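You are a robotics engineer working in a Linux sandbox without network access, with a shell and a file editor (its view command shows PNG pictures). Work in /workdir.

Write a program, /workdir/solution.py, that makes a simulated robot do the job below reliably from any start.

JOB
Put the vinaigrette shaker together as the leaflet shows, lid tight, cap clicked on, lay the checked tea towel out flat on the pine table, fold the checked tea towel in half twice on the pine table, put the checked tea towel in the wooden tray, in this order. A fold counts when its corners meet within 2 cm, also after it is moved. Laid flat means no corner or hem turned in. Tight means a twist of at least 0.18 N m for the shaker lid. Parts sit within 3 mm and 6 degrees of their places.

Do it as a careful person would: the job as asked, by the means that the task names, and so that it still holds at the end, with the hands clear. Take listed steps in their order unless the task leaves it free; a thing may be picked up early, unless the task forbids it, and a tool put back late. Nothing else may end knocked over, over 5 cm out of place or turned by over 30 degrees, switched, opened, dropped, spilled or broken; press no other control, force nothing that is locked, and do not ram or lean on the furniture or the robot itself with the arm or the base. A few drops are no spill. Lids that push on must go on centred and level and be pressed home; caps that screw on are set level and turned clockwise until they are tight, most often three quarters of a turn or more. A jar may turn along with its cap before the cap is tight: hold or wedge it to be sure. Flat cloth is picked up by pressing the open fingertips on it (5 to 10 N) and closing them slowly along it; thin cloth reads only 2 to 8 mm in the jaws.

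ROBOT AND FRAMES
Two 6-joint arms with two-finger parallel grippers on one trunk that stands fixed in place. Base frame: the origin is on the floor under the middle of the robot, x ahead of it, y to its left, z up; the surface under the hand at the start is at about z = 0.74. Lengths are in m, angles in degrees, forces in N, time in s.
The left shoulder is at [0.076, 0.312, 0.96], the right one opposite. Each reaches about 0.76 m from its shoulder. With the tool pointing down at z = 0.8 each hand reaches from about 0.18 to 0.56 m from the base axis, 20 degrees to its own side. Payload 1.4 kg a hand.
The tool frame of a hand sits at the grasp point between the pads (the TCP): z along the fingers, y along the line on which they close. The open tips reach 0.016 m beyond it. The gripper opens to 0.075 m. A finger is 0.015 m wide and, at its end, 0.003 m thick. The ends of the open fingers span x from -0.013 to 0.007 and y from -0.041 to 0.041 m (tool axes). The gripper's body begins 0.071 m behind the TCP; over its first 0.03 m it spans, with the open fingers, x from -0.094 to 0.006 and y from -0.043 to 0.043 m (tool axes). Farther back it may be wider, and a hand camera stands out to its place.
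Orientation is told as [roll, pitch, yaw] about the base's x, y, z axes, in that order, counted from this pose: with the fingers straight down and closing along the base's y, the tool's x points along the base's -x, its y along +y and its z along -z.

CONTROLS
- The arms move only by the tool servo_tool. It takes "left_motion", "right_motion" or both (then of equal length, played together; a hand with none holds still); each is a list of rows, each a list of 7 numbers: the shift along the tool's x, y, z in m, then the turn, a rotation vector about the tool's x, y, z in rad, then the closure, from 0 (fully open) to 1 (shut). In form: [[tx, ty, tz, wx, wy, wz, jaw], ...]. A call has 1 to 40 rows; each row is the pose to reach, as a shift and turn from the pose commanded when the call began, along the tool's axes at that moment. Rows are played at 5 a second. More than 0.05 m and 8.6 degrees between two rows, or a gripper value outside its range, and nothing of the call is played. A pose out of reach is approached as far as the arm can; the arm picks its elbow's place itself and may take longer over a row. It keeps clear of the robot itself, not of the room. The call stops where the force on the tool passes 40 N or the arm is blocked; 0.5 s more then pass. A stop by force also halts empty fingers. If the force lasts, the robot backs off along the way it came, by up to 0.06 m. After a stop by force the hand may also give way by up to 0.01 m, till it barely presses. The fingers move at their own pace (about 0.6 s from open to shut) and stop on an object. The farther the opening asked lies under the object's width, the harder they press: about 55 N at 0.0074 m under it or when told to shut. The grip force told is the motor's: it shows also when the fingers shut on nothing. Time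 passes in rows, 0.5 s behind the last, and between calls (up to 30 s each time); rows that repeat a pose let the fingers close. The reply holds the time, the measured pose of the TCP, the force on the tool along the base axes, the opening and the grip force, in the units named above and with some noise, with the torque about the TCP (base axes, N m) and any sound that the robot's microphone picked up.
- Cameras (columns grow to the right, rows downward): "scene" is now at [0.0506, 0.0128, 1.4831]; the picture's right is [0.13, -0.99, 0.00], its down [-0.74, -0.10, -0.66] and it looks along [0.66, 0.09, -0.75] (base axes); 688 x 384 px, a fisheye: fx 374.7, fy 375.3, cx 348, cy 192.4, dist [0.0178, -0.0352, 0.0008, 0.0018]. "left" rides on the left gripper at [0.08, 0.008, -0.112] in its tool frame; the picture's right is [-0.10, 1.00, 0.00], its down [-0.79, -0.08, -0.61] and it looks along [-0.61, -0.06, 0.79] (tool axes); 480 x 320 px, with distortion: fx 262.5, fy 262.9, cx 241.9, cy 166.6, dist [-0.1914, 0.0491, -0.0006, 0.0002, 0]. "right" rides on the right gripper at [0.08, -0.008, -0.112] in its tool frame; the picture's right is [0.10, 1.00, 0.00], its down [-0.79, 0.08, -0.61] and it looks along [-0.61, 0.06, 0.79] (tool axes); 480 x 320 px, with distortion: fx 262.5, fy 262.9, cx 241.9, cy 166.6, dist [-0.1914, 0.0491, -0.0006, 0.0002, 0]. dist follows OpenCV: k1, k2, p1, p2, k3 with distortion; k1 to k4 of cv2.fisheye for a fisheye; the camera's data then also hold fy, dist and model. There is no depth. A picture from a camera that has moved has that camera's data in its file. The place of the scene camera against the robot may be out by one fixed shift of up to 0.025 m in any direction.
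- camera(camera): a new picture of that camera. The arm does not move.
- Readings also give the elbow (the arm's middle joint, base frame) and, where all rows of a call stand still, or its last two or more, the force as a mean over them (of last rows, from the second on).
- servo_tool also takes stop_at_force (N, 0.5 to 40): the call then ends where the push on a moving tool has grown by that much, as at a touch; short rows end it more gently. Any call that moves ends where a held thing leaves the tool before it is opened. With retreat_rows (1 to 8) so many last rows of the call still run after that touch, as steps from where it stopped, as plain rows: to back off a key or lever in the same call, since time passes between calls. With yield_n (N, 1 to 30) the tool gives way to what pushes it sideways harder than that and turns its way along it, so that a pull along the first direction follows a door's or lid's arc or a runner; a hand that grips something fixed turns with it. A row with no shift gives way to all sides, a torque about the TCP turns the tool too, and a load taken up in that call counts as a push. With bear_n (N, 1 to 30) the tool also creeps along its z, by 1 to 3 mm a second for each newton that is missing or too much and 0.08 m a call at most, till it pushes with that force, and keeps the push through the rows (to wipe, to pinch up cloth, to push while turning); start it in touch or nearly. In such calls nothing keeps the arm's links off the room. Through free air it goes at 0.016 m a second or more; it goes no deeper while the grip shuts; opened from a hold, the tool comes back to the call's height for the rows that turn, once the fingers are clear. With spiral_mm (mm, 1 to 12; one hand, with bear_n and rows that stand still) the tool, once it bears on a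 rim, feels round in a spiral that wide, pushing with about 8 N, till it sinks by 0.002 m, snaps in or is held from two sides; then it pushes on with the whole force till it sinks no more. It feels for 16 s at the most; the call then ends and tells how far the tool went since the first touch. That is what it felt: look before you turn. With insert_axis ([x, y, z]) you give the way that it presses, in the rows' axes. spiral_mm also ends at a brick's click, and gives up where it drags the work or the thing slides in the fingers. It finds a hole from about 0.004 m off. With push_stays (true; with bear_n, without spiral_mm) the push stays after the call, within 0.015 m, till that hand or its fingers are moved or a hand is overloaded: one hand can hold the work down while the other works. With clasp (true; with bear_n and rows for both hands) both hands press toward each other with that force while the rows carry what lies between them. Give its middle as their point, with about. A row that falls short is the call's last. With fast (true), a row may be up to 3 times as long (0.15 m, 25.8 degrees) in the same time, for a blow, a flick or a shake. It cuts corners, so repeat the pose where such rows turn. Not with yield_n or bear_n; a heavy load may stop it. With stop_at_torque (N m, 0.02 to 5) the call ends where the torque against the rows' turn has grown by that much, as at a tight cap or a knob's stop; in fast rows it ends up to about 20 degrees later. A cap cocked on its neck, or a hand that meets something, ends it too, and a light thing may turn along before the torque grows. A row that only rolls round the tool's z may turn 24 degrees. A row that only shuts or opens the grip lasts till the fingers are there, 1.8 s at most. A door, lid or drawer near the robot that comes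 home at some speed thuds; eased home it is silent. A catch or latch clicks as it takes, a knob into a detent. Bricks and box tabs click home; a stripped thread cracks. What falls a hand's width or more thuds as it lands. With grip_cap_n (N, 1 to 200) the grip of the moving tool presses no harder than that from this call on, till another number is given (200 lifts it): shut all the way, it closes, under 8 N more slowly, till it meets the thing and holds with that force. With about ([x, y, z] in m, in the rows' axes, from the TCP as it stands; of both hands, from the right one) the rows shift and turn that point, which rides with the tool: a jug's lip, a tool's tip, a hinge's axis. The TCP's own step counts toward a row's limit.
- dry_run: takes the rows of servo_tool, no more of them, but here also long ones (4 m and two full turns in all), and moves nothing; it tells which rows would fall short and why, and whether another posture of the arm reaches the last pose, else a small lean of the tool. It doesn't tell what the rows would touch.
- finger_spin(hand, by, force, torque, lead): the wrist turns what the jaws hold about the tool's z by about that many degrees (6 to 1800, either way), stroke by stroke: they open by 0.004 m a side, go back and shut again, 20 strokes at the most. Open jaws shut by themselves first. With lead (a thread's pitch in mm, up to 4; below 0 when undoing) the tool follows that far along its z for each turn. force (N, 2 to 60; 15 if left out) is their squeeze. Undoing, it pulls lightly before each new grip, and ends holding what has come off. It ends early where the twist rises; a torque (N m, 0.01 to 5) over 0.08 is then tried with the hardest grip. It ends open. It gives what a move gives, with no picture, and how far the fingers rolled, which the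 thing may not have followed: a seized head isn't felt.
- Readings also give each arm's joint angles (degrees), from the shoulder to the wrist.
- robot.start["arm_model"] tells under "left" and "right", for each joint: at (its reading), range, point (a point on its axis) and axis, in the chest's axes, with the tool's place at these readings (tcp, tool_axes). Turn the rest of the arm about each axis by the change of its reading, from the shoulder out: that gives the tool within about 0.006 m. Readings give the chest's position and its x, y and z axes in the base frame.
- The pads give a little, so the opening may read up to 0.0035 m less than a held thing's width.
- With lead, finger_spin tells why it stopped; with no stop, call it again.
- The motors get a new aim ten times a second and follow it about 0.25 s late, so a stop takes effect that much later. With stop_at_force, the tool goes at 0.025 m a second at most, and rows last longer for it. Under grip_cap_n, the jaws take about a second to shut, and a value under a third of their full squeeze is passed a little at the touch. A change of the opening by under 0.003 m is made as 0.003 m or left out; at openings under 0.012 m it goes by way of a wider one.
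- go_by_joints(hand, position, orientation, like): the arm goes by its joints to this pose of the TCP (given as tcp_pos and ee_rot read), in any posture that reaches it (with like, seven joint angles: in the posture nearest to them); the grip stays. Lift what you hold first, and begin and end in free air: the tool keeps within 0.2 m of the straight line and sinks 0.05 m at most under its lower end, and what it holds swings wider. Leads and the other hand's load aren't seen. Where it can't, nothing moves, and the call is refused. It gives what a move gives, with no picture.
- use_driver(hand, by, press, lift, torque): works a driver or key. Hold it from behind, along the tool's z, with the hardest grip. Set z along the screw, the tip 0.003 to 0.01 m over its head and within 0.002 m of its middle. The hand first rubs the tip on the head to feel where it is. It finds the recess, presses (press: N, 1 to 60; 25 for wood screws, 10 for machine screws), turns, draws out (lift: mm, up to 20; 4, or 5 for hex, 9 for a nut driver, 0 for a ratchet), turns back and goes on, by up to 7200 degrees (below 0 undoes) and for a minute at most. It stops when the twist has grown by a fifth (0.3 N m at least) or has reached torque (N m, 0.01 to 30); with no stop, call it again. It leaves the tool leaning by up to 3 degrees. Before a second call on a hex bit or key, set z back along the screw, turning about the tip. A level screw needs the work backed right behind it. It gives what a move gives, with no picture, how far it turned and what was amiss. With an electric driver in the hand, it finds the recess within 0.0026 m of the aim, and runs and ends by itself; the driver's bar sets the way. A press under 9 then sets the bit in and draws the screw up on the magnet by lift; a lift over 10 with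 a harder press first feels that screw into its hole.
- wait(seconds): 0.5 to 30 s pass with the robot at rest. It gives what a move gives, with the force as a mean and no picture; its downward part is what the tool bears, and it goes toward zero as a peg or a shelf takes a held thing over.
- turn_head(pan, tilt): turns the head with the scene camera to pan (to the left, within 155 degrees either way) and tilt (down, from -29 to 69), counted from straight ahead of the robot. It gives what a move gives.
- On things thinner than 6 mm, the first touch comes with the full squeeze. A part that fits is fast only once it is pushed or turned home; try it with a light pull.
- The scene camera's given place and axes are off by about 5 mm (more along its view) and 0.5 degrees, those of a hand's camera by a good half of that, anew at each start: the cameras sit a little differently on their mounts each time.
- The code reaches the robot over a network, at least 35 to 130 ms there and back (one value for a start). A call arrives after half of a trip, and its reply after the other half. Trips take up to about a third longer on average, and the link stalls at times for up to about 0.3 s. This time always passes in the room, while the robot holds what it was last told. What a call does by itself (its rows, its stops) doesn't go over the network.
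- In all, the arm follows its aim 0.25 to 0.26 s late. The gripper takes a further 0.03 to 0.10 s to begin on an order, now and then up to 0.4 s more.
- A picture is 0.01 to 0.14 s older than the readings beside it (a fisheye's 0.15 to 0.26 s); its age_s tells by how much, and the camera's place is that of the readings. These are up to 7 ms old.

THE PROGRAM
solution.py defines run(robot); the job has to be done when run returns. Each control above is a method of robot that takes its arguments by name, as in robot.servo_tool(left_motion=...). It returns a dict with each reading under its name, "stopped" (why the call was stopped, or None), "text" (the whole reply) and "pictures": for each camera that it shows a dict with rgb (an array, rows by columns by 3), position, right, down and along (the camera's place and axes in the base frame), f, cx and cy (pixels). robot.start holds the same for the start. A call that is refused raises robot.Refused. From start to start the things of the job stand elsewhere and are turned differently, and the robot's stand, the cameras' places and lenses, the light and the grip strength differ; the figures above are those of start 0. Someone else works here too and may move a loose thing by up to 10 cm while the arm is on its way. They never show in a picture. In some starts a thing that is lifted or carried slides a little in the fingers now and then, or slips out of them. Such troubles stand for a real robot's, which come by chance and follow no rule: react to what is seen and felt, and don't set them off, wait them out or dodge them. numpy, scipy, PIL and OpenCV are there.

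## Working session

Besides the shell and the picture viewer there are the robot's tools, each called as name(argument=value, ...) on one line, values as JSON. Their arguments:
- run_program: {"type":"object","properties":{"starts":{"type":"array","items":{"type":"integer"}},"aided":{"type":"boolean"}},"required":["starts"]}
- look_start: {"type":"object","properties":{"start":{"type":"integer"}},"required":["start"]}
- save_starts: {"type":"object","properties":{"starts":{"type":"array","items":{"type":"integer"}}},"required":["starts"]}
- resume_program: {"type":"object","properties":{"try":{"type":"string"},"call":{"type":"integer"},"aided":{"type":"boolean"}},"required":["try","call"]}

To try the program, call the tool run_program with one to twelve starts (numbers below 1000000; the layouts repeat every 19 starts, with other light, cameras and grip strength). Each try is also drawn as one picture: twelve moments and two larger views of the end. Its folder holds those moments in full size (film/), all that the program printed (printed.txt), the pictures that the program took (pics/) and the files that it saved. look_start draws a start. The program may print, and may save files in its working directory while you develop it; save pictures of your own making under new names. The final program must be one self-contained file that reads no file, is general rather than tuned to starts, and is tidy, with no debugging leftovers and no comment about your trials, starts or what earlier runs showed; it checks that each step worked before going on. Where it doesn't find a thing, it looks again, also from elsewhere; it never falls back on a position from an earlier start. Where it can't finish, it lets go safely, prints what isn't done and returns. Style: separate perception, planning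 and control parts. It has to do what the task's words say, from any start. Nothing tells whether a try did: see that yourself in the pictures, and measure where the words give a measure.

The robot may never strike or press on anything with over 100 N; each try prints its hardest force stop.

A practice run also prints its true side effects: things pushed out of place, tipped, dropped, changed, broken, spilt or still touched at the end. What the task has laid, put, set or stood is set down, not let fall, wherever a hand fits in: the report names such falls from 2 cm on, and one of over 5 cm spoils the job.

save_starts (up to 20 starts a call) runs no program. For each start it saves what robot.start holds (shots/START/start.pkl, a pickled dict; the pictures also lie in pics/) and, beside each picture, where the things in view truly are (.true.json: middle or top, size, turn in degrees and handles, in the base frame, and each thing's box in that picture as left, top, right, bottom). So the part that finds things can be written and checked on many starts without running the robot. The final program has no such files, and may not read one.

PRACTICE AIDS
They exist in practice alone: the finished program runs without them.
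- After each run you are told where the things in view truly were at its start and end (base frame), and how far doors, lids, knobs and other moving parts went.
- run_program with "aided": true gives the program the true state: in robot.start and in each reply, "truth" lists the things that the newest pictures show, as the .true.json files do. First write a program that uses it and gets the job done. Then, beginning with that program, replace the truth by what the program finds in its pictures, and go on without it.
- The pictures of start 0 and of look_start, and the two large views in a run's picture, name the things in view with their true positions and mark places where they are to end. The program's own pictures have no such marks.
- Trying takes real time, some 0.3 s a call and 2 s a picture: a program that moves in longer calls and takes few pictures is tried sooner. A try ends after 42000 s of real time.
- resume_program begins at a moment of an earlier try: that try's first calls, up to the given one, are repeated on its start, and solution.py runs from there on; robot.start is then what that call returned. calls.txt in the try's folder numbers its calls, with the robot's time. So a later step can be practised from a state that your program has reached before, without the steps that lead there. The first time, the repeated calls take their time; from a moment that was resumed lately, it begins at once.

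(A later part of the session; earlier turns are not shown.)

```bash
cd /workdir/dev; cat src/40_control.py src/50_job.py; cat dbg.py; cat fake.py
```

```text
# ======================================================================================
# Control
# ======================================================================================

class Arm:
    """One arm: its calibration, its last reading, and the aim that its servo holds."""

    def __init__(self, name, start):
        self.name = name
        self.side = 1 if name == "left" else -1
        self.chain = Chain(self.side)
        self.errors = np.zeros(9)
        self.read(start)
        self.rated_mount = self.chain.forward(self.q).inverse().then(camera_pose(start["pictures"][name]))
        self.mount = self.rated_mount
        self.aim, self.goal = self.q.copy(), self.q.copy()
        self.course = np.zeros(6)
        self.trim = np.zeros((2, 6))
        self.unsure = np.ones(6, bool)
        self.gap = self.opening
        self.load = np.zeros(3)

    def read(self, reply):
        axes = Rotation.from_euler("xyz", reply[self.name + "_ee_rot"], degrees=True).as_matrix()
        self.q = self.chain.inverse(Pose(vec(reply[self.name + "_tcp_pos"]), axes @ FINGERS_DOWN))
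        self.force = vec(reply.get(self.name + "_mean force", reply[self.name + "_force"]))
        self.torque = vec(reply[self.name + "_torque"])
        self.opening = reply[self.name + "_opening"]

    @property
    def pose(self):
        return self.chain.true_pose(self.q, self.errors)

    @property
    def target(self):
        """The pose that the arm was last sent to."""
        return self.chain.true_pose(self.goal, self.errors)

    def joints_for(self, pose):
        return self.chain.reading_for(pose, self.errors)

    def margin(self, pose):
        return self.chain.margin(self.joints_for(pose))

    def outward(self, point):
        """The bearing of a point from this arm's base."""
        return bearing(point - self.chain.base)

    def lead(self, q, course):
        """What the aim has to be ahead by for joints that move the way of `course`."""
        trim = np.where(course > 0, self.trim[0], self.trim[1])
        return course * self.chain.play(q) + abs(course) * trim

    def learn(self, run_in):
        """After a move through free air, takes in how far the joints really trailed."""
        moved = (run_in * self.course > 0.5) & (abs(self.course) > 0.99)
        miss = np.where(moved, self.aim - self.q - self.lead(self.q, self.course), 0)
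        astray = self.unsure | (abs(miss) > 1)
        self.aim = self.aim - np.where(astray, miss, 0)
        for row, way in enumerate((self.course > 0, self.course < 0)):
            self.trim[row] = np.clip(self.trim[row] + np.where(way & ~astray, 0.7 * miss, 0), -1, 1)
        self.unsure &= ~moved

    def lose_aim(self):
        """The robot has set a new aim by itself: it is guessed from the force on the tool."""
        self.aim = self.q + self.chain.deflection(self.q, -self.force * (norm(self.force) > 4))
        self.goal = self.q.copy()
        self.course, self.load = np.zeros(6), np.zeros(3)
        self.unsure[:] = True


@dataclass
class Step:
    """One row for one arm: joint angles, the opening, and the force that the tool pushes with."""
    q: np.ndarray
    gap: float
    push: np.ndarray


class Rig:
    """Moves the arms to true poses and takes pictures with true camera poses."""

    ROW_SHIFT, ROW_TURN = 0.048, 8.3

    def __init__(self, robot):
        self.robot = robot
        self.left, self.right = self.arms = Arm("left", robot.start), Arm("right", robot.start)
        self.scene_error = np.zeros(6)
        self.sounds = []
        RIG[0] = self  #DBG

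    def other(self, arm):
        return self.left if arm is self.right else self.right

    def call(self, name, **arguments):
        reply = getattr(self.robot, name)(**arguments)
        for arm in self.arms:
            arm.read(reply)
        self.sounds += [line for line in reply["text"].splitlines() if line.startswith("heard")]
        return reply

    def look(self, arm=None):
        """A picture by this arm's camera, or by the scene camera."""
        name = arm.name if arm else "scene"
        picture = self.robot.camera(camera=name)["pictures"][name]
        if arm is None:
            return View(picture, corrected(camera_pose(picture), self.scene_error))
        arm.q = arm.chain.inverse(camera_pose(picture).then(arm.rated_mount.inverse()))
        return View(picture, arm.pose.then(arm.mount), arm.q, arm.pose)

    def play(self, tracks, hold=2, free=True, **options):
        """Plays tracks of equal length, {arm: [Step]}. Tells whether a stop asked for in `options` came."""
        rows = {arm: self._rows(arm, steps + steps[-1:] * hold) for arm, steps in tracks.items()}
        rows = self._refined(rows)
        count = len(next(iter(rows.values()))) - 1
        for first in range(0, count, 40):
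            batch = {arm: track[first:first + 41] for arm, track in rows.items()}
            motions = {arm.name + "_motion": self._relative(arm, track) for arm, track in batch.items()}
            for arm, track in batch.items():
                arm.aim, arm.course, step = track[-1]
                arm.goal, arm.gap, arm.load = step.q, step.gap, step.push
            if self._servo(list(batch), motions, options):
                return True
            for arm, track in batch.items():
                if "bear_n" in options:
                    arm.lose_aim()
                elif free and hold and first + 40 >= count and not arm.load.any() and norm(arm.force) < 4:
                    arm.learn(arm.goal - track[max(len(track) - hold - 5, 0)][2].q)
        return False

    def _servo(self, arms, motions, options):
        reply = self.call("servo_tool", **motions, **options)
        stopped = reply["stopped"]
        if stopped or "out of reach" in reply["text"]:
            for arm in arms:
                arm.lose_aim()
        if max(map(float, re.findall(r"short by ([\d.]+) m", reply["text"])), default=0) > 0.012:
            raise Trouble("the arm fell short of its way")
        if stopped and "left the tool" in stopped:
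            raise Dropped(stopped)
        if stopped and not {"stop_at_force", "stop_at_torque"} & set(options):
            raise Trouble(f"the arm was stopped: {stopped}")
        return bool(stopped)

    @staticmethod
    def _rows(arm, steps):
        """The aims that make the soft, sticky joints pass through the steps."""
        rows, course, last = [(arm.aim, arm.course, Step(arm.goal, arm.gap, arm.load))], arm.course, arm.goal
        for step in steps:
            course = np.clip(course + (step.q - last) / 0.06, -1, 1)
            last = step.q
            aim = step.q + arm.lead(step.q, course) + arm.chain.deflection(step.q, step.push)
            rows.append((np.clip(aim, Chain.LOW + 0.5, Chain.HIGH - 0.5), course, step))
        return rows

    def _refined(self, rows):
        """Splits rows that are longer than the servo takes."""
        parts = 1
        for arm, track in rows.items():
            poses = [arm.chain.forward(row[0]) for row in track]
            sizes = [max(norm(b.p - a.p) / self.ROW_SHIFT, norm(rotvec_of(a.R.T @ b.R)) / self.ROW_TURN)
                     for a, b in zip(poses, poses[1:])]
            parts = np.maximum(parts, np.ceil(sizes)).astype(int)
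        return {arm: track[:1] + [(a[0] + (b[0] - a[0]) * k / n, b[1], b[2])
                                  for a, b, n in zip(track, track[1:], parts) for k in range(1, n + 1)]
                for arm, track in rows.items()}

    def _relative(self, arm, track):
        origin = arm.chain.forward(track[0][0]).inverse()
        rows = []
        for aim, _, step in track[1:]:
            pose = origin.then(arm.chain.forward(aim))
            closure = min(max(1 - step.gap / WIDEST, 0), 1)
            rows.append(vec(pose.p, np.radians(rotvec_of(pose.R)), closure).tolist())
        return rows

    def follow(self, routes, pace=0.03, gap=None, push=None, least=1, **options):
        """Takes the arms together along {arm: [Pose]}, by their joints from pose to pose."""
        knots = {}
        for arm, poses in routes.items():
            joints = [arm.joints_for(pose) for pose in poses]
            if min(arm.chain.margin(q) for q in joints) < 0:
                raise Trouble(f"a pose is out of the {arm.name} arm's reach")
            knots[arm] = np.array([arm.goal] + joints)
        lengths = np.max([[self._length(arm, a, b, pace) for a, b in zip(q, q[1:])]
                          for arm, q in knots.items()], axis=0)
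        marks = np.r_[0, np.cumsum(lengths + 1e-6)]
        count = max(least, math.ceil(marks[-1]) + (marks[-1] > 2))
        shares = np.arange(1, count + 1) / count
        places = marks[-1] * (shares - 0.06 * np.sin(2 * np.pi * shares))
        tracks = {}
        for arm, q in knots.items():
            joints = np.array([np.interp(places, marks, column) for column in q.T]).T
            end_gap = arm.gap if gap is None else gap
            end_push = np.zeros(3) if push is None else push[arm]
            tracks[arm] = [Step(row, arm.gap + (end_gap - arm.gap) * share, arm.load + (end_push - arm.load) * share)
                           for row, share in zip(joints, shares)]
        return self.play(tracks, **options)

    @staticmethod
    def _length(arm, a, b, pace):
        """The number of rows that the way between two postures takes."""
        poses = [arm.chain.forward(a + (b - a) * share) for share in (0, 0.5, 1)]
        return sum(max(norm(v.p - u.p) / pace, norm(rotvec_of(u.R.T @ v.R)) / 5.8) for u, v in zip(poses, poses[1:]))

    def straight(self, goals, **options):
        """Takes the tools together in straight lines to {arm: Pose}."""
        count = max(math.ceil(max(norm(pose.p - arm.target.p) / 0.02, norm(rotvec_of(arm.target.R.T @ pose.R)) / 8))
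                    for arm, pose in goals.items()) or 1
        return self.follow({arm: [arm.target.toward(pose, k / count) for k in range(1, count + 1)]
                            for arm, pose in goals.items()}, **options)

    def settle(self, goals, within=0.001, tries=6, way=-UP):
        """Works off what friction has left between the tools and {arm: Pose}, across `way`.

        Tiny moves stick and slip, so the joints back off and ease in again, from the side that
        suits a further move along `way`.
        """
        for attempt in range(tries + 1):
            tracks = {}
            for arm, pose in goals.items():
                wanted, error = arm.joints_for(pose), pose.p - arm.pose.p
                if norm(error - 0.7 * way * (error @ way)) > within * (1 + attempt / 8) or abs(wanted - arm.q).max() > 1:
                    run_in = wanted - arm.joints_for(pose.shifted(-0.008 * way))
                    run_in = np.where(run_in < -0.1, -1, 1) * np.clip(abs(run_in), 0.8, 2)
                    tracks[arm] = [Step(wanted - run_in * share, arm.gap, np.zeros(3))
                                   for share in (1.0, 1.1, 1.1, 1.1, 1.03, 0.55, 0.22, 0.07, 0)]
            trace("settle", [round(1000 * norm((pose.p - arm.pose.p)[:2]), 1) for arm, pose in goals.items()], level=2)  #DBG
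            if not tracks or attempt == tries:
                break
            self.play(tracks)

    def nudge(self, goals):
        """Moves the aims of pressing tools a little, by just as much as takes their targets to {arm: Pose}."""
        motions = {}
        for arm, pose in goals.items():
            change = arm.joints_for(pose) - arm.goal
            track = [(arm.aim + change * share, arm.course, Step(arm.goal, arm.gap, arm.load)) for share in (0, 1, 1, 1, 1)]
            arm.aim, arm.goal = arm.aim + change, arm.goal + change
            motions[arm.name + "_motion"] = self._relative(arm, track)
        self._servo(list(goals), motions, {})

    def grip(self, arms, gap, rows=1, hold=2, **options):
        """Sets the opening while the arms keep their aims."""
        motions = {}
        for arm in arms:
            gaps = np.linspace(arm.gap, gap, rows + 1)[1:].tolist() + [gap] * hold
            motions[arm.name + "_motion"] = [[0.0] * 6 + [min(max(1 - g / WIDEST, 0), 1)] for g in gaps]
            arm.gap = gap
        self._servo(arms, motions, options)

    def relax(self, *arms):
        """Stops pushing, where the tools are."""
        self.follow({arm: [arm.pose] for arm in arms}, least=3, free=False)

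    def travel(self, arm, pose, height=OVERHEAD, **options):
        """Goes up, over everything at this height, and down to a pose; short ways stay as low as their ends."""
        if norm((pose.p - arm.target.p)[:2]) < 0.02:
            height = max(pose.p[2], arm.target.p[2])
        if arm.target.p[2] < height - 0.02:
            top = overhead(arm, arm.target, height)
            self.straight({arm: top}, hold=0)
        self.follow({arm: [overhead(arm, pose, height), pose]}, **options)


# ======================================================================================
# The job
# ======================================================================================

def park(rig, *arms):
    rig.follow({arm: [parking(arm)] for arm in arms or rig.arms}, pace=0.04, gap=WIDEST)


def calibrate(rig):
    """Calibrates arms and cameras. Returns the table's layout and the views of the board."""
    park(rig)
    rig.call("turn_head", pan=0, tilt=58)
    overview = rig.look()
    board, tray = find_board(overview), find_tray(overview)
    if board is None or tray is None:
        raise Trouble("the board or the tray is not to be seen")
    fit = Calibration(rig.arms, board, tray)
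    fit.add(None, overview, fit.BOARD, fit.TRAY)
    tours = {rig.right: [(pose, fit.TRAY) for pose in tray_viewpoints(rig.right, tray)], rig.left: []}
    for arm, tour in tours.items():
        for pose, slab in tour + [(pose, fit.BOARD) for pose in board_viewpoints(arm, board)]:
            rig.follow({arm: [pose]}, hold=3)
            fit.add(arm, rig.look(arm), slab)
        park(rig, arm)
    fit.solve((40, 25, 12, 6), [fit.BOARD])
    fit.solve((16, 10, 6, 3, 3), [fit.BOARD, fit.TRAY])
    trace("calibrated", fit.x.round(1), [fit.support(arm) for arm in (None, *rig.arms)])  #DBG
    keep("fit", rig.arms, board, tray)  #DBG
    rig.scene_error = fit.scene_error(fit.x)
    for arm in rig.arms:
        arm.errors, arm.mount = fit.errors(arm, fit.x), fit.mount(arm, fit.x)
    for shot in fit.shots:
        shot.view.pose = fit.camera(shot.arm, shot.view, fit.x)
    layout = Layout(overview, fit.slab(fit.BOARD, fit.x), fit.slab(fit.TRAY, fit.x))
    return layout, [shot.view for shot in fit.shots if fit.BOARD in shot.cues]

import pickle, time, zlib, base64, traceback
np.set_printoptions(precision=3, suppress=True, linewidth=200)
LOG = {'calls': [], 'views': [], 'lines': [], 'states': {}, 'data': []}
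TRUTH = {}
CALL0 = [0]
def ncall(): return CALL0[0] + len(LOG['calls'])
def trace(*a, level=1):
    s = f'[{ncall()}] ' + ' '.join(f'{x:.4g}' if isinstance(x, (float, np.floating)) else str(x).replace('np.float64', '') for x in a)
    LOG['lines'].append(s)
    if level == 0: print(s)
    if level == 2 and a[0] != 'settle': LOG['lines'].pop()
def trace_view(v): v.call = ncall(); v.truth = dict(TRUTH); LOG['views'].append(v)
def keep(name, *a): LOG['data'].append((ncall(), name, a))
KNOWN = {h + x for h in ('left', 'right') for x in ['_tcp_pos', '_ee_rot', '_force', '_torque', '_opening', '_grip_force', '_joint angles', '_elbow', '_mean force', " joints allow a turn about the tool's z of"]} | {'time', 'chest position', 'chest axes', 'head pan, tilt'}
class Spy:
    def __init__(s, robot):
        s.robot = robot; s.start = robot.start; s.Refused = robot.Refused; s.note(robot.start); s.t0 = time.time()
    def note(s, r):
        for t in r.get('truth') or []: TRUTH[t['name']] = t
    def __getattr__(s, name):
        def f(**a):
            r = getattr(s.robot, name)(**a); s.note(r)
            LOG['calls'].append((name, a, {k: v for k, v in r.items() if k != 'pictures'}))
            extra = [l for l in r['text'].split('\n') if l.split(':')[0] not in KNOWN and not l.startswith('stops so far')]
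            if extra and name != 'camera': trace('   >', ' | '.join(extra)[:300])
            return r
        return f
def plain(o):
    if isinstance(o, Kind): return ("@kind", o.name)
    if isinstance(o, (Pose, View, Slab, Arm, Chain)) or hasattr(o, '__dataclass_fields__') or type(o).__name__ in ('Scene', 'World', 'Layout'):
        return ('@', type(o).__name__, {k: plain(v) for k, v in o.__dict__.items()})
    if isinstance(o, dict): return {plain(k) if isinstance(k, Kind) else k: plain(v) for k, v in o.items()}
    if isinstance(o, list): return [plain(v) for v in o]
    if isinstance(o, tuple): return tuple(plain(v) for v in o)
    return o
def unplain(o):
    if isinstance(o, tuple) and len(o) == 2 and isinstance(o[0], str) and o[0] == "@kind": return KINDS[o[1]]
    if isinstance(o, tuple) and len(o) == 3 and isinstance(o[0], str) and o[0] == '@':
        x = object.__new__(globals()[o[1]]); x.__dict__.update({k: unplain(v) for k, v in o[2].items()}); return x
    if isinstance(o, dict): return {unplain(k): unplain(v) for k, v in o.items()}
    if isinstance(o, list): return [unplain(v) for v in o]
    if isinstance(o, tuple): return tuple(unplain(v) for v in o)
    return o
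def checkpoint(name, rig, extra=None):
    LOG['states'][name] = (ncall(), pickle.dumps(plain((rig.arms, rig.scene_error, extra)))); trace('checkpoint', name)
def restore(robot, blob):
    n, s = pickle.loads(zlib.decompress(base64.b64decode(blob))); CALL0[0] = n
    rig = object.__new__(Rig); rig.robot = robot; rig.sounds = []
    rig.arms, rig.scene_error, extra = unplain(pickle.loads(s)); rig.left, rig.right = rig.arms; RIG[0] = rig
    return rig, extra
def save_log(robot):
    open('trace.txt', 'w').write('\n'.join(LOG['lines']) + '\n')
    pickle.dump(plain(LOG), open('log.pkl', 'wb')); print('real', round(time.time() - robot.t0), 'calls', ncall())
def debug_run(robot, body):
    robot = Spy(robot)
    try: body(robot)
    except Exception: trace(traceback.format_exc()[-350:], level=0)
    finally: save_log(robot)
def load_log(name): return unplain(pickle.load(open(f'/workdir/runs/{name}/log.pkl', 'rb')))

TNAMES = {'shaker': 'shaker lid', 'bottle with the strainer': 'strainer insert', 'bottle': 'vinaigrette shaker', 'strainer': 'strainer insert', 'lid': 'shaker lid', 'cap': 'spout cap'}
def verdict(part):
    t = TRUTH.get(TNAMES[part.kind.name])
    return '' if not t else f"err {(((part.at(0.122) if part.kind is SHAKER else part.at(0.119) if part.kind is OPEN_SHAKER else part.middle) - t['centre']) * 1000).round(1)} t{part.tilt:.0f}/{t['tilt']}"
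def truths(*names):
    return ' '.join(f"{n}{TRUTH[TNAMES[n]]['centre']}t{TRUTH[TNAMES[n]]['tilt']}y{TRUTH[TNAMES[n]]['yaw']:.0f}" for n in names or list(TNAMES)[2:] if TNAMES[n] in TRUTH)
KINDS = {k.name: k for k in (BOTTLE, STRAINER, LID, CAP, SHAKER, OPEN_SHAKER)}
def towel_truth(corner=None):
    t = TRUTH.get('checked tea towel')
    if not t: return ''
    c = np.array(t['own_corners'])
    if corner is None: return f"open {t['lies_open']} top {t['top_z']} " + ' '.join(str(x) for x in c)
    k = norm((c - corner.tip)[:, :2]).argmin()
    return f'c{k} err {((corner.tip - c[k]) * 1000).round(0)}'
def towel_held(arm):
    RIG[0].look(arm); t = TRUTH.get('checked tea towel')
    if not t: return ''
    d = np.array(t['own_corners']) - arm.pose.to_base(TIPS); k = norm(d).argmin()
    return f'holds c{k} at {(d[k] * 1000).round(0)}'
RIG = [None]
def C(): return np.array(TRUTH['checked tea towel']['own_corners']) if 'checked tea towel' in TRUTH else np.zeros((4,3))
def mm(v): return (np.asarray(v)*1000).round(0).astype(int).tolist()
def near_truth(p,r=0.06): return {k:mm(d) for k,d in enumerate(C()-p) if norm(d)<r}
def gaps():
    c=C(); t=TRUTH.get('checked tea towel',{}); return 'c1-c0',mm(c[1]-c[0]),'c2-c3',mm(c[2]-c[3]),'c3-c0',mm(c[3]-c[0]),'max',round(1000*norm(c[:,None]-c).max()),round(1000*norm((c[:,None]-c)[...,:2]).max()),'open',t.get('lies_open'),'top',t.get('top_z')
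def spy(name,*arms):
    for a in arms or [None]: RIG[0].look(a)
    trace(name,mm(C()-(0,0,TABLE)),[(mm(a.pose.to_base(TIPS)-a.target.to_base(TIPS)),near_truth(a.pose.to_base(TIPS),0.08)) for a in arms if a])
def sides():
    c=C(); return 'sides',mm(norm(c-np.roll(c,-1,0))),'diag',mm(norm(c[:2]-c[2:])),'open',TRUTH.get('checked tea towel',{}).get('lies_open'),'top',TRUTH.get('checked tea towel',{}).get('top_z')
def uv(way):
    c=C(); k=np.argmax(c[:,2]); return 'uv',mm((c-c[k])@np.array([heading(way),heading(way+90)]).T),'z',mm(c[:,2]-TABLE),'max',mm(norm(c[:,None]-c).max())
PARTS=[{}]
def mark(name,job): checkpoint(name,job.rig,(job.layout,PARTS[0],{a.name:g for a,g in job.grips.items()}))
def resume(robot,cls):
    rig,(layout,parts,*extra)=restore(robot,BLOB); PARTS[0]=parts; job=cls(rig,layout,parts.values())
    if extra and isinstance(extra[0],dict): job.grips={getattr(rig,n):g for n,g in extra[0].items()}
    return job
def other(job,cls): return cls(job.rig,job.layout,PARTS[0].values())
"""A kinematic stand-in that replays one scene picture, to catch plain errors in motion code."""
from env import *
class FakeRig(Rig):
    def __init__(s,run,cp='cal'):
        s.L=load_log(run); st=unplain(pickle.loads(s.L['states'][cp][1])); s.arms,s.scene_error,s.extra=st; s.left,s.right=s.arms; s.sounds=[]; s.rows=0; sol_dev.RIG[0]=s; s.views=[]; s.room=None; s.worst=1
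    def _servo(s,arms,motions,options):
        s.rows+=len(next(iter(motions.values())))
        for a in arms: a.q=a.goal.copy(); a.opening=max(a.gap,0.002); a.force=-a.load*1.2
        return False
    def play(s,tracks,**o):
        if s.room:
            for a,steps in tracks.items():
                for st in steps:
                    P=a.chain.true_pose(st.q,a.errors); c=s.room.distance(P.to_base(gripper_points(st.gap)))
                    if c<0.008: print('  close',a.name,P.p,round(c,3))
        return Rig.play(s,tracks,**o)
    def look(s,arm=None): return s.view
def guard_play(s,tracks,**o):
    n=len(next(iter(tracks.values()))); g=[arm_gap(s.arms,{a:a.chain.true_pose(tracks[a][k].q,a.errors) for a in tracks}) for k in range(n)]; b=[body_gap(a,st.q) for a in tracks for st in tracks[a]]
    if min(g)<0.028 or min(b)<0.003: print('  guard',round(min(g),3),np.argmin(g),n,round(min(b),3),[tracks[a][-1] and a.chain.forward(tracks[a][-1].q).p for a in tracks])
    return _play(s,tracks,**o)
_play=FakeRig.play; FakeRig.play=guard_play
```

```bash
cd /workdir/dev; cat src/26_cloth.py; sed -n 1,150p src/30_planning.py
```

```text
CLOTH = Grid((0.15, 0.72), (-0.76, 0.5), 0.002)
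CLOTH_LEVEL = TABLE + 0.002
CHECK = 0.04


@dataclass
class Corner:
    """A corner of the cloth's outline: its tip, its bisector and the angle between its sides."""
    tip: np.ndarray
    inward: np.ndarray
    angle: float = 90

    @property
    def square(self):
        return abs(self.angle - 90) < 15


def contour_of(mask, grid):
    """The outline of a mask, anticlockwise, with a point every millimetre."""
    contours, _ = cv2.findContours(mask.astype(np.uint8), cv2.RETR_EXTERNAL, cv2.CHAIN_APPROX_NONE)
    if not contours or cv2.contourArea(max(contours, key=len)) * grid.cell ** 2 < 4e-4:
        return np.zeros((0, 2))
    points = ndimage.gaussian_filter1d(grid.place(max(contours, key=len)[:, 0, ::-1]), 1.2, axis=0, mode="wrap")
    points = np.vstack([points, points[:1]])
    marks = np.r_[0, np.cumsum(norm(np.diff(points, axis=0)))]
    points = np.array([np.interp(np.arange(0, marks[-1], 0.001), marks, column) for column in points.T]).T
    return points if cross2(points, np.roll(points, -1, 0)).sum() > 0 else points[::-1]


def line_through(points):
    """A point on the line that fits the points best, and its direction from first to last."""
    way = np.linalg.svd(points - points.mean(0), full_matrices=False)[2][0]
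    return points.mean(0), way * np.sign(way @ (points[-1] - points[0]))


def corners_of(contour, reach=35, bluntest=135):
    """The jutting corners of a contour, judged by `reach` millimetres of each side."""
    if len(contour) < 3 * reach:
        return []
    back, ahead = (unit(np.roll(contour, shift, 0) - contour) for shift in (reach, -reach))
    angles = np.degrees(np.arctan2(cross2(ahead, back), (ahead * back).sum(1))) % 360
    corners = []
    for index in np.flatnonzero((angles == ndimage.minimum_filter1d(angles, reach + 1, mode="wrap")) & (angles < bluntest)):
        (a, u), (b, v) = (line_through(contour.take(index + way * np.arange(6, reach + 1), 0, mode="wrap"))
                          for way in (1, -1))
        tip = a + u * cross2(b - a, v) / max(cross2(u, v), 1e-6)
        if norm(tip - contour[index]) > 0.008:
            tip, u, v = contour[index], ahead[index], back[index]
        corners.append(Corner(vec(tip, TABLE), vec(unit(u + v), 0), angle_between(u, v)))
    return corners


def checks_in(red, mask, grid):
    """The middles of the red squares in which the towel's stripes cross."""
    red = ndimage.gaussian_filter(red, 0.0028 / grid.cell)
    peaks = np.argwhere((red == ndimage.maximum_filter(red, round(0.016 / grid.cell) | 1)) & mask & (red > 0.2))
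    peaks = peaks[((peaks > 0) & (peaks < np.array(red.shape) - 1)).all(1)]
    if not len(peaks):
        return np.zeros((0, 2))
    peaks = peaks[red[tuple(peaks.T)] > 0.62 * np.percentile(red[tuple(peaks.T)], 80)]
    middle = red[tuple(peaks.T)]
    sides = np.array([[red[tuple((peaks + way * step).T)] for step in np.eye(2, dtype=int)] for way in (-1, 1)])
    return grid.place(peaks + ((sides[1] - sides[0]) / np.maximum(4 * middle - 2 * sides.sum(0), 1e-6)).T)


class Weave:
    """A run of checks that belong to one unbroken piece of the cloth, grown from one of them.

    `weft` holds their places on the cloth itself and `points` those on the table.
    """

    def __init__(self, checks, seed, yaw, slack=0.007):
        self.weft, self.points = np.zeros((0, 2)), np.zeros((0, 2))
        if not len(checks):
            return
        tree, self.axes = cKDTree(checks), np.array([heading(yaw)[:2], heading(yaw + 90)[:2]])
        taken = {(0, 0): tree.query(seed[:2])[1]}
        while len(taken) > len(self.points):
            self.weft, self.points = CHECK * np.array(list(taken)), checks[list(taken.values())]
            for cell in sorted({(i + a, j + b) for i, j in taken for a, b in ((1, 0), (-1, 0), (0, 1), (0, -1))} - set(taken)):
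                miss, index = tree.query(self.place(CHECK * vec(cell)))
                if miss < slack and index not in taken.values():
                    taken[cell] = index

    def _near(self, spot):
        """The affine map from the cloth to the table that holds about a spot on the cloth."""
        offsets = self.weft - spot
        weights = 1 / (1 + (norm(offsets) / 0.05) ** 4)
        design = np.c_[offsets, np.ones(len(offsets))]
        stiff = np.diag([1, 1, 0]) * 2e-4 * weights.max()
        return np.linalg.solve(design.T * weights @ design + stiff,
                               design.T * weights @ self.points + stiff[:, :2] @ self.axes)

    def place(self, spot):
        """Where a spot of the cloth lies on the table."""
        return self._near(spot)[2]

    def spot(self, place):
        """Which spot of the cloth lies at a place on the table."""
        spot = self.weft[np.argmin(norm(self.points - place[:2]))]
        for _ in range(2):
            local = self._near(spot)
            spot = spot + np.linalg.solve(local[:2].T, place[:2] - local[2])
        return spot


class Cloth:
    """The towel as one view shows it, taken to lie on the table."""

    def __init__(self, view, layout, grid=CLOTH):
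        colours = Colours(view)
        self.grid, self.mask = grid, layout.towel(view, grid)
        self.contour = contour_of(self.mask, grid)
        self.area = self.mask.sum() * grid.cell ** 2
        self.checks = checks_in(view.from_above(colours.red, grid, CLOTH_LEVEL), self.mask, grid)
        shown = view.from_above((~colours.dark).astype(np.float32), grid) > 0.9
        shown[[0, -1]] = shown[:, [0, -1]] = False
        self.shown = grown(shown, -round(0.006 / grid.cell))
        self.corners = [corner for corner in corners_of(self.contour) if self.shows(corner.tip[None])[0]]

    def shows(self, points):
        """Which of the points are in the picture and not behind a gripper."""
        return ndimage.map_coordinates(self.shown, self.grid.cells(points).T, order=0)

    def corner_near(self, guess, within):
        """The corner that is most like an expected one, or None."""
        return best((norm(corner.tip - guess.tip) + angle_between(corner.inward, guess.inward) / 3000, corner)
                    for corner in self.corners
                    if norm(corner.tip - guess.tip) < within and angle_between(corner.inward, guess.inward) < 60)

    def edge_offset(self, start, along, outward, span, within=0.02):
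        """How far the outline lies outward of an expected edge, over a span of its length; or None."""
        offsets = self.contour - start[:2]
        course = unit(np.roll(self.contour, -5, 0) - np.roll(self.contour, 5, 0))
        on_edge = (abs(offsets @ along[:2] - np.mean(span)) < np.ptp(span) / 2) & (abs(offsets @ outward[:2]) < within)
        on_edge &= (cross2(outward, course) > 0.85) & self.shows(self.contour)
        return np.median(offsets[on_edge] @ outward[:2]) if on_edge.sum() > 8 else None

    def tip_toward(self, way, near=None, within=1.0):
        """The part of the outline that juts out farthest this way, or None."""
        points = self.contour if near is None else self.contour[norm(self.contour - near[:2]) < within]
        if not len(points):
            return None
        tip = vec(points[np.argmax(points @ way[:2])], TABLE)
        cells = self.grid.points(TABLE)[self.mask]
        return Corner(tip, unit(cells[norm(cells - tip) < 0.035].mean(0) - tip))

    def corner_toward(self, way, near=None, within=1.0):
        """The square corner that points this way; failing that the outline's tip, with an angle of 180; or None."""
        tip = self.tip_toward(way, near, within)
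        corner = tip and self.corner_near(Corner(tip.tip, -way), 0.025)
        return corner if corner and corner.square else tip and replace(tip, angle=180)

    def top(self):
        """The largest run of checks, which is that of the layer on top."""
        weaves, seeds = [Weave(self.checks[:0], None, 0)], self.checks
        while len(seeds) > 3 and len(weaves) < 9:
            seed = seeds[np.argmin(norm(seeds - seeds.mean(0)))]
            weaves.append(Weave(self.checks, seed, weave_yaw(self.checks[norm(self.checks - seed) < 0.065], 0), 0.005))
            seeds = seeds[cKDTree(weaves[-1].points).query(seeds)[0] > 0]
        return max(weaves, key=lambda weave: len(weave.points))

    def free_corner(self, hands):
        """The corner of the top layer that lies well away from the places `hands`, or None."""
        if len(self.top.points) < 12:
            return None
        return best((reach if (reach := norm(self.top.points - corner.tip[:2]).min()) < 0.055 else math.inf, corner)
                    for corner in corners_of(self.contour, bluntest=140) if norm(hands - corner.tip).min() > 0.2)


def weave_yaw(checks, about):
    """The bearing of the stripes that run nearest to the bearing `about`."""
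    pairs = cKDTree(checks).query_pairs(1.15 * CHECK, output_type="ndarray")
    steps = (checks[pairs[:, 1]] - checks[pairs[:, 0]]) @ (1, 1j)
    return about + wrap(np.angle((steps ** 4).sum(), deg=True) / 4 - about, 90)


class Sheet:
    """Cloth that lies as a rectangle, open or folded, measured on the weave of its top layer."""

    def __init__(self, cloth, yaw):
        if len(cloth.checks) < 9:
            raise Trouble("the towel's checks do not show")
        self.cloth, self.yaw = cloth, weave_yaw(cloth.checks, yaw)
        self.weave = Weave(cloth.checks, cloth.checks.mean(0), self.yaw)
        rim = np.array([self.weave.spot(point) for point in cloth.contour[::3]])
        low, high = np.percentile(rim, (4, 96), axis=0)
        shares = (2 * rim - low - high) / (high - low)
        low, high = np.array([[np.median(rim[side * shares[:, axis] >= abs(shares).max(1), axis]) for axis in (0, 1)]
                              for side in (-1, 1)])
        self.middle, self.size = (low + high) / 2, high - low
        self.rim = rim - self.middle

    def at(self, along, across):
        """Where the spot lies that is so far from the middle, along the stripes of `yaw` and to their left."""
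        return vec(self.weave.place(self.middle + (along, across)), TABLE)

    def half(self, axis):
        """Half of the sheet's true length along one of its axes."""
        end = np.eye(2)[axis] * self.size / 2
        return norm(self.at(*end) - self.at(*-end)) / 2

    def raggedness(self):
        """How far the outline strays from the rectangle at most, or stays off one of its corners."""
        corners = np.array(list(itertools.product((-0.5, 0.5), repeat=2))) * self.size
        return max(abs((abs(self.rim) - self.size / 2).max(1)).max(), cKDTree(self.rim).query(corners)[0].max())

    def seen_again(self, spot, cloth):
        """Where a spot, counted from the middle, lies in a closer view of the cloth; None if that view differs."""
        if len(cloth.checks) < 4:
            return None
        misses, matches = cKDTree(cloth.checks).query(self.weave.points)
        anchor = np.argmin(norm(self.weave.points - self.at(*spot)[:2]) + 2 * misses)
        weave = Weave(cloth.checks, cloth.checks[matches[anchor]], self.yaw)
        if len(weave.points) < 4 or misses[anchor] > 0.024:
            return None
        return vec(weave.place(self.middle + spot - self.weave.weft[anchor]), TABLE)


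def patch(point, reach=0.1):
    return Grid((point[0] - reach, point[0] + reach), (point[1] - reach, point[1] + reach), 0.001)


# ======================================================================================
# Planning
# ======================================================================================

WIDEST = 0.075
OVERHEAD = 0.935
PLATFORM_FRONT, PLATFORM_TOP = 0.137, 0.89


def box_points(x, y, z):
    """Points all over the faces of a box, given its three ranges."""
    points = np.stack(np.meshgrid(*(np.linspace(*span, int((span[1] - span[0]) / 0.012) + 2) for span in (x, y, z))), -1)
    inner = np.zeros(points.shape[:3], bool)
    inner[1:-1, 1:-1, 1:-1] = True
    return points[~inner]


BODY_BOXES = [((-0.095, 0.012), (-0.08, 0.08), (-0.16, -0.066)), ((0.02, 0.095), (-0.022, 0.022), (-0.14, -0.097))]
BODY_POINTS = np.vstack([box_points(*box) for box in BODY_BOXES])
BODY_CORNERS = np.array([corner for box in BODY_BOXES for corner in itertools.product(*box)])


def gripper_points(gap):
    """Points on the gripper, in the tool frame. Each finger is a wedge that widens backward."""
    fingers = []
    for z in np.arange(0.016, -0.066, -0.008):
        back = np.interp(z, (-0.065, -0.022, 0, 0.016), (-0.09, -0.04, -0.02, -0.009))
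        for x in np.linspace(back, 0.006, int(-back / 0.009) + 2):
            fingers += [(x, side * (gap / 2 + out), z) for side in (-1, 1) for out in (0, 0.003 + 0.28 * (0.016 - z))]
    return np.vstack([fingers, BODY_POINTS])


def platform_gaps(points):
    return np.maximum(points[:, 0] - PLATFORM_FRONT, points[:, 2] - PLATFORM_TOP)


class Room:
    """What a gripper has to keep clear of."""

    def __init__(self, layout, parts, heap=True):
        heights = layout.heights * (layout.heights > BOARD_HEIGHT)
        if heap:
            depth = WORKTOP.cell * ndimage.distance_transform_edt(layout.heap)
            heights = np.maximum(heights, np.minimum(2 * depth, 0.075))
        self.layout = layout
        points = np.vstack([WORKTOP.points(TABLE + heights)[heights > 0]] + [part.surface() for part in parts])
        self.tree, self.plan = cKDTree(points), cKDTree(points[:, :2])

    def distance(self, points):
        """How far the nearest of the points is from anything but the table, up to 3 cm."""
        return min(self.tree.query(points, distance_upper_bound=0.03)[0].min(), platform_gaps(points).min(), 0.03)

    def clearance(self, pose, gap):
        """The same for a gripper. Its fingertips may come near the table, the rest of it not."""
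        local = gripper_points(gap)
        points = pose.to_base(local)
        over = points[:, 2] - TABLE - BOARD_HEIGHT * (self.layout.board.distance(points) < 0)
        return min(self.distance(points), (over + 0.008 * (local[:, 2] > -0.01)).min())

    def elbow_room(self, places):
        """The level distance of places from the nearest thing."""
        return self.plan.query(np.asarray(places)[..., :2])[0]


def body_gaps(balls):
    """How much room an arm's balls have before the robot keeps them from its own platform and trunk."""
    x, y, z = balls.T
    beyond = np.array([[x - 0.181, z - 0.854], [x, abs(y) - 0.2]])
    return np.linalg.norm(np.maximum(beyond, 0), axis=1).min(0) - Chain.RADII


def body_gap(arm, q):
    return body_gaps(arm.chain.balls(q)).min()


def arm_gaps(postures):
    """The room between the two arms at {arm: joint angles}: for each ball of one, and for the grippers' bodies."""
    these, those = (arm.chain.balls(q) for arm, q in postures.items())
    this, that = (arm.chain.forward(q) for arm, q in postures.items())
    points = that.to_local(this.to_base(BODY_POINTS[::3]))
    bodies = [norm(points - np.clip(points, *np.transpose(box))).min() for box in BODY_BOXES]
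    return vec((norm(these[:, None] - those) - Chain.RADII[:, None] - Chain.RADII).min(0), bodies)


def arm_gap(arms, poses):
    """The least room between the two arms at {arm: Pose}; an arm that is not named stays where it is."""
    return arm_gaps({arm: arm.joints_for(poses[arm]) if arm in poses else arm.goal for arm in arms}).min()


def leant_into_reach(arm, pose, margin=5, about=None):
    """The pose, leant about its TCP or another point no more than it takes for the arm to reach it; or None."""
    side = np.cross(heading(arm.outward(pose.p)), UP)
    for lean in sorted(range(-39, 121, 3), key=abs):
        leant = pose.turned(rotation(side * lean), pose.p if about is None else about)
        if arm.margin(leant) > margin:
            return leant
    return None


def reaching(arm, point, yaw=None, lean=0.0):
    """A pose at a point, as near to this yaw and outward lean as the arm can do."""
    out = arm.outward(point)
    yaw = out if yaw is None else out + np.clip(wrap(yaw - out), -100, 100)
    pose = leant_into_reach(arm, Pose(vec(point), tool_axes(yaw, lean, out)))
    if pose is None:
        raise Trouble(f"the {arm.name} arm does not reach {np.round(point, 2)}")
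    return pose


def overhead(arm, pose, height=OVERHEAD):
    """The pose, raised to a height at which the hand passes over everything."""
    raised = Pose(at_height(pose.p, max(pose.p[2], height)), pose.R)
    return leant_into_reach(arm, raised) or reaching(arm, raised.p)


def parking(arm):
    return Pose(vec(0.2, 0.5 * arm.side, 1.0), tool_axes(40 * arm.side, 10))


def board_viewpoints(arm, board):
    """Poses, high over the parts, from which a hand's camera sees the board in varied ways."""
    x, y = board.centre
    if arm.side > 0:
        places = [(0.24, y + 0.02, 0.94, 0), (x - 0.02, y + 0.09, 0.94, -80), (0.44, y - 0.02, 0.95, -110),
                  (x - 0.02, y - 0.09, 0.94, 75), (0.26, y - 0.17, 0.97, 40), (0.40, y - 0.2, 0.96, 70)]
    else:
        places = [(0.23, y - 0.17, 0.96, 25), (0.26, y - 0.24, 0.94, 65), (0.36, y - 0.20, 0.95, 95),
                  (0.42, y - 0.27, 0.93, 125), (0.34, y - 0.36, 0.98, 90)]
    return [reaching(arm, vec(point), yaw) for *point, yaw in places]


def tray_viewpoints(arm, tray):
    x, y = tray.centre
    places = [(x + 0.02, y - 0.02, 0.95, 40), (x + 0.09, y, 0.96, -10), (x, y - 0.03, 0.95, -95)]
    return [reaching(arm, vec(point), yaw) for *point, yaw in places]


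def search_viewpoints(arm, board, wide):
    """Poses from which the camera covers where the parts may be; `wide` gives other ones."""
    y = board.centre[1]
    if wide:
        places = [(0.3, y + 0.16, 1.0, 30), (0.48, y + 0.1, 0.97, -60), (0.5, y - 0.1, 0.97, 0),
                  (0.42, y - 0.27, 0.97, -30), (0.27, y - 0.25, 0.97, -100), (0.27, y - 0.05, 0.97, 60)]
    else:
        places = [(0.3, y + 0.05, 0.97, -60), (0.47, y, 0.96, -20), (0.45, y - 0.17, 0.96, -40), (0.3, y - 0.17, 0.97, 30)]
    return [reaching(arm, vec(point), yaw) for *point, yaw in places]
```

```bash
cd /workdir/dev; cat src/10_geometry.py | sed -n 100,215p; cat env.py; time python3 fk.py 1 5 0
```

```text
    R: np.ndarray

    def shifted(self, shift):
        return Pose(self.p + shift, self.R)

    def raised(self, height):
        return self.shifted(UP * height)

    def backed(self, distance):
        return self.shifted(-self.R[:, 2] * distance)

    def turned(self, turn, about):
        return Pose(about + turn @ (self.p - about), turn @ self.R)

    def toward(self, other, share):
        return Pose(self.p + (other.p - self.p) * share,
                    self.R @ rotation(rotvec_of(self.R.T @ other.R) * share))

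    def to_base(self, points):
        return self.p + points @ self.R.T

    def to_local(self, points):
        return (points - self.p) @ self.R

    def then(self, local):
        return Pose(self.to_base(local.p), self.R @ local.R)

    def inverse(self):
        return Pose(-self.p @ self.R, self.R.T)


class Chain:
    """The kinematics of one arm, with its joints' stiffness and friction."""

    LOW = np.array([-148.0, -88, 35, -88, -88, -118])
    HIGH = np.array([148.0, 118, 175, 88, 88, 118])
    AXES = np.array([[0.0, 0, 1], [0, 1, 0], [0, 1, 0], [0, 1, 0], [0, 0, 1], [1, 0, 0]])
    LINKS = np.array([[0.02, 0, 0], [0, 0, 0.264], [0.245, 0, 0.06], [0.074, 0, 0], [0, 0, 0],
                      [0.1663, 0, -0.044]])
    ZERO = np.array([0.0, 0, 90, 0, 0, 0])
    FLANGE = np.array([[0.0, 0, 1], [0, 1, 0], [-1, 0, 0]])
    STIFFNESS = np.radians([80.0, 75, 80, 14, 10, 10])
    HAND_BALLS = np.array([[-0.044, 0, -0.125], [-0.044, 0, -0.085], [-0.035, 0, -0.045], [-0.015, 0, -0.005],
                           [0.08, 0, -0.112]])
    RADII = vec([0.06] * 2, [0.046] * 5, [0.065] * 3, 0.035, 0.055, 0.048, 0.04, 0.025, 0.025)

    def __init__(self, side):
        self.base = vec(0.06, 0.3 * side, 0.96)

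    def frames(self, q):
        """The tool's pose, and a point on each joint's axis with that axis."""
        p, R, points, axes = self.base, np.eye(3), [], []
        for axis, angle, link in zip(self.AXES, q - self.ZERO, self.LINKS):
            points.append(p)
            axes.append(R @ axis)
            R = R @ rotation(axis * angle)
            p = p + R @ link
        return Pose(p, R @ self.FLANGE), np.array(points), np.array(axes)

    def forward(self, q):
        return self.frames(q)[0]

    def balls(self, q):
        """The centres of the balls, of RADII, that enclose forearm, wrist and hand."""
        pose, points, axes = self.frames(q)
        return np.vstack([np.linspace(points[2], points[3], 8)[:7], np.linspace(points[3], points[4], 3),
                          points[4] + 0.07 * axes[4], pose.to_base(self.HAND_BALLS)])

    def inverse(self, pose):
        """The joint angles for a pose, or None where it is too far away."""
        wrist = pose.p - pose.R @ vec(0.044, 0, 0.1663) - self.base
        pan = bearing(wrist)
        local = rotation(-UP * pan) @ pose.R
        yaw = math.asin(min(max(local[1, 2], -1), 1))
        pitch = math.atan2(-local[2, 2], local[0, 2])
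        hand = rotation((0, math.degrees(pitch), 0)) @ rotation(UP * math.degrees(yaw))
        rest = hand.T @ local @ self.FLANGE.T
        out = math.hypot(wrist[0], wrist[1]) - 0.02 - 0.074 * math.cos(pitch)
        up = wrist[2] + 0.074 * math.sin(pitch)
        upper, fore = 0.264, math.hypot(0.245, 0.06)
        cosine = (out * out + up * up - upper * upper - fore * fore) / (2 * upper * fore)
        if abs(cosine) > 1:
            return None
        bend = math.acos(cosine)
        shoulder = math.atan2(out, up) - math.atan2(fore * math.sin(bend), upper + fore * cosine)
        elbow = bend + math.atan2(0.06, 0.245)
        return np.degrees([math.radians(pan), shoulder, elbow, pitch - shoulder - elbow + math.pi / 2,
                           yaw, math.atan2(rest[2, 1], rest[1, 1])])

    def true_pose(self, q, errors):
        """Where the tool is at a reading, given six joint offsets and the base's shift (mm)."""
        return self.forward(q + errors[:6] + self._sag(q)).shifted(errors[6:9] / 1000)

    def reading_for(self, pose, errors):
        q = self.inverse(pose.shifted(-errors[6:9] / 1000))
        return None if q is None else q - errors[:6] - self._sag(q - errors[:6])

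    @staticmethod
    def _sag(q):
        """The wrist droops as the hand is held out."""
        return vec(0, 0, 0, 0.65 * math.sin(math.radians(q[1] + q[2] + q[3])), 0, 0)

    def margin(self, q):
        return -99.0 if q is None else min((q - self.LOW).min(), (self.HIGH - q).min())

    def deflection(self, q, force):
        """How far the joints' aims have to lead for the tool to push with this force."""
        pose, points, axes = self.frames(q)
        return np.cross(axes, pose.p - points) @ force / self.STIFFNESS

    def play(self, q):
        """How far each joint trails its aim by friction. The shoulder's grows with its load."""
        pose, points, axes = self.frames(q)
        lever = np.cross(points[[2, 3, 5]] - points[1], -UP) @ axes[1]
        load = abs(lever @ (10.8, 7.1, 13.0))
        return vec(0.42, 0.33 + 0.11 * load, 0.88, 0.85, 0.7, 0.8)
import sys; sys.path.insert(0,'/workdir/dev')
import build, mont, glob, json
open('/tmp/sol_dev.py','w').write(build.source(True)); sys.path.insert(0,'/tmp')
from sol_dev import *
import sol_dev
def show(ims,cols=2,scale=1.0,out='/workdir/view/a.png'): mont.mont([np.ascontiguousarray(i) for i in ims],out,cols,scale)
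LAYOUT 1 [ 0.407 -0.05 ] -6 0.615 [-0.3   0.17]
  grab [(39, 8, 18), (-51, 8, 18)]
  TROUBLE far a pose is out of the right arm's reach
   far 90 2.9 ['0.26 [(27, 27, 39, 0), (27, 27, -51, 0)]', '0.297 [(34, 34, 39, 0), (45, 45, -51, 0)]', '0.285 [(38, 38, 39, 0), (61, 61, -48, 0)]']
  grab [(39, 24, 18), (-51, 8, 18)]
   far2 105 0.6 []
  grab [(-51, 8, 20), (39, 24, 18)]
   near 164 6.5 ['0.229 [(51, 51, -51, 0), (41, 41, 39, 0)]', '0.238 [(57, 57, -51, 0), (47, 47, 39, 0)]', '0.201 [(54, 6, -51, 0), (44, 5, 39, 0)]']
LAYOUT 5 [ 0.407 -0.045] -4 0.615 [-0.3  0.2]
  grab [(41, 8, 18), (-49, 0, 18)]
  TROUBLE far a pose is out of the right arm's reach
   far 89 3.0 ['0.273 [(27, 27, 41, 0), (27, 27, -49, 0)]', '0.298 [(35, 35, 41, 0), (44, 44, -49, 0)]', '0.325 [(39, 39, 41, 0), (49, 49, -52, 0)]']
  grab [(41, 24, 18), (-49, 8, 18)]
   far2 105 0.6 []
  grab [(-49, 24, 18), (41, 24, 18)]
   near 164 6.5 ['0.229 [(49, 49, -49, 0), (42, 42, 41, 0)]', '0.239 [(56, 56, -49, 0), (49, 49, 41, 0)]', '0.201 [(53, 6, -49, 0), (46, 5, 41, 0)]']
LAYOUT 0 [ 0.407 -0.085] -2 0.598 [-0.35  0.16]
  grab [(43, 8, 18), (-47, 24, 18)]
  close right [ 0.501 -0.31   0.764] 0.007
  close right [ 0.501 -0.31   0.761] 0.006
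  close right [ 0.501 -0.31   0.761] 0.006
  close right [ 0.501 -0.31   0.761] 0.006
  close right [ 0.501 -0.31   0.761] 0.006
  close right [ 0.501 -0.31   0.761] 0.006
   far 177 7.2 ['0.293 [(32, 32, 43, 0), (42, 42, -47, 0)]', '0.323 [(34, 34, 43, 0), (52, 52, -47, 0)]', '0.287 [(32, 10, 43, 0), (48, 7, -47, 0)]']
  grab [(43, 24, 18), (-47, 16, 18)]
   far2 105 0.6 []
  grab [(-47, 24, 18), (43, 16, 18)]
   near 164 6.4 ['0.229 [(47, 47, -47, 0), (40, 40, 43, 0)]', '0.239 [(54, 54, -47, 0), (47, 47, 43, 0)]', '0.2 [(51, 5, -47, 0), (44, 4, 43, 0)]']
real	0m36.259s
user	0m36.131s
sys	0m0.120s
```

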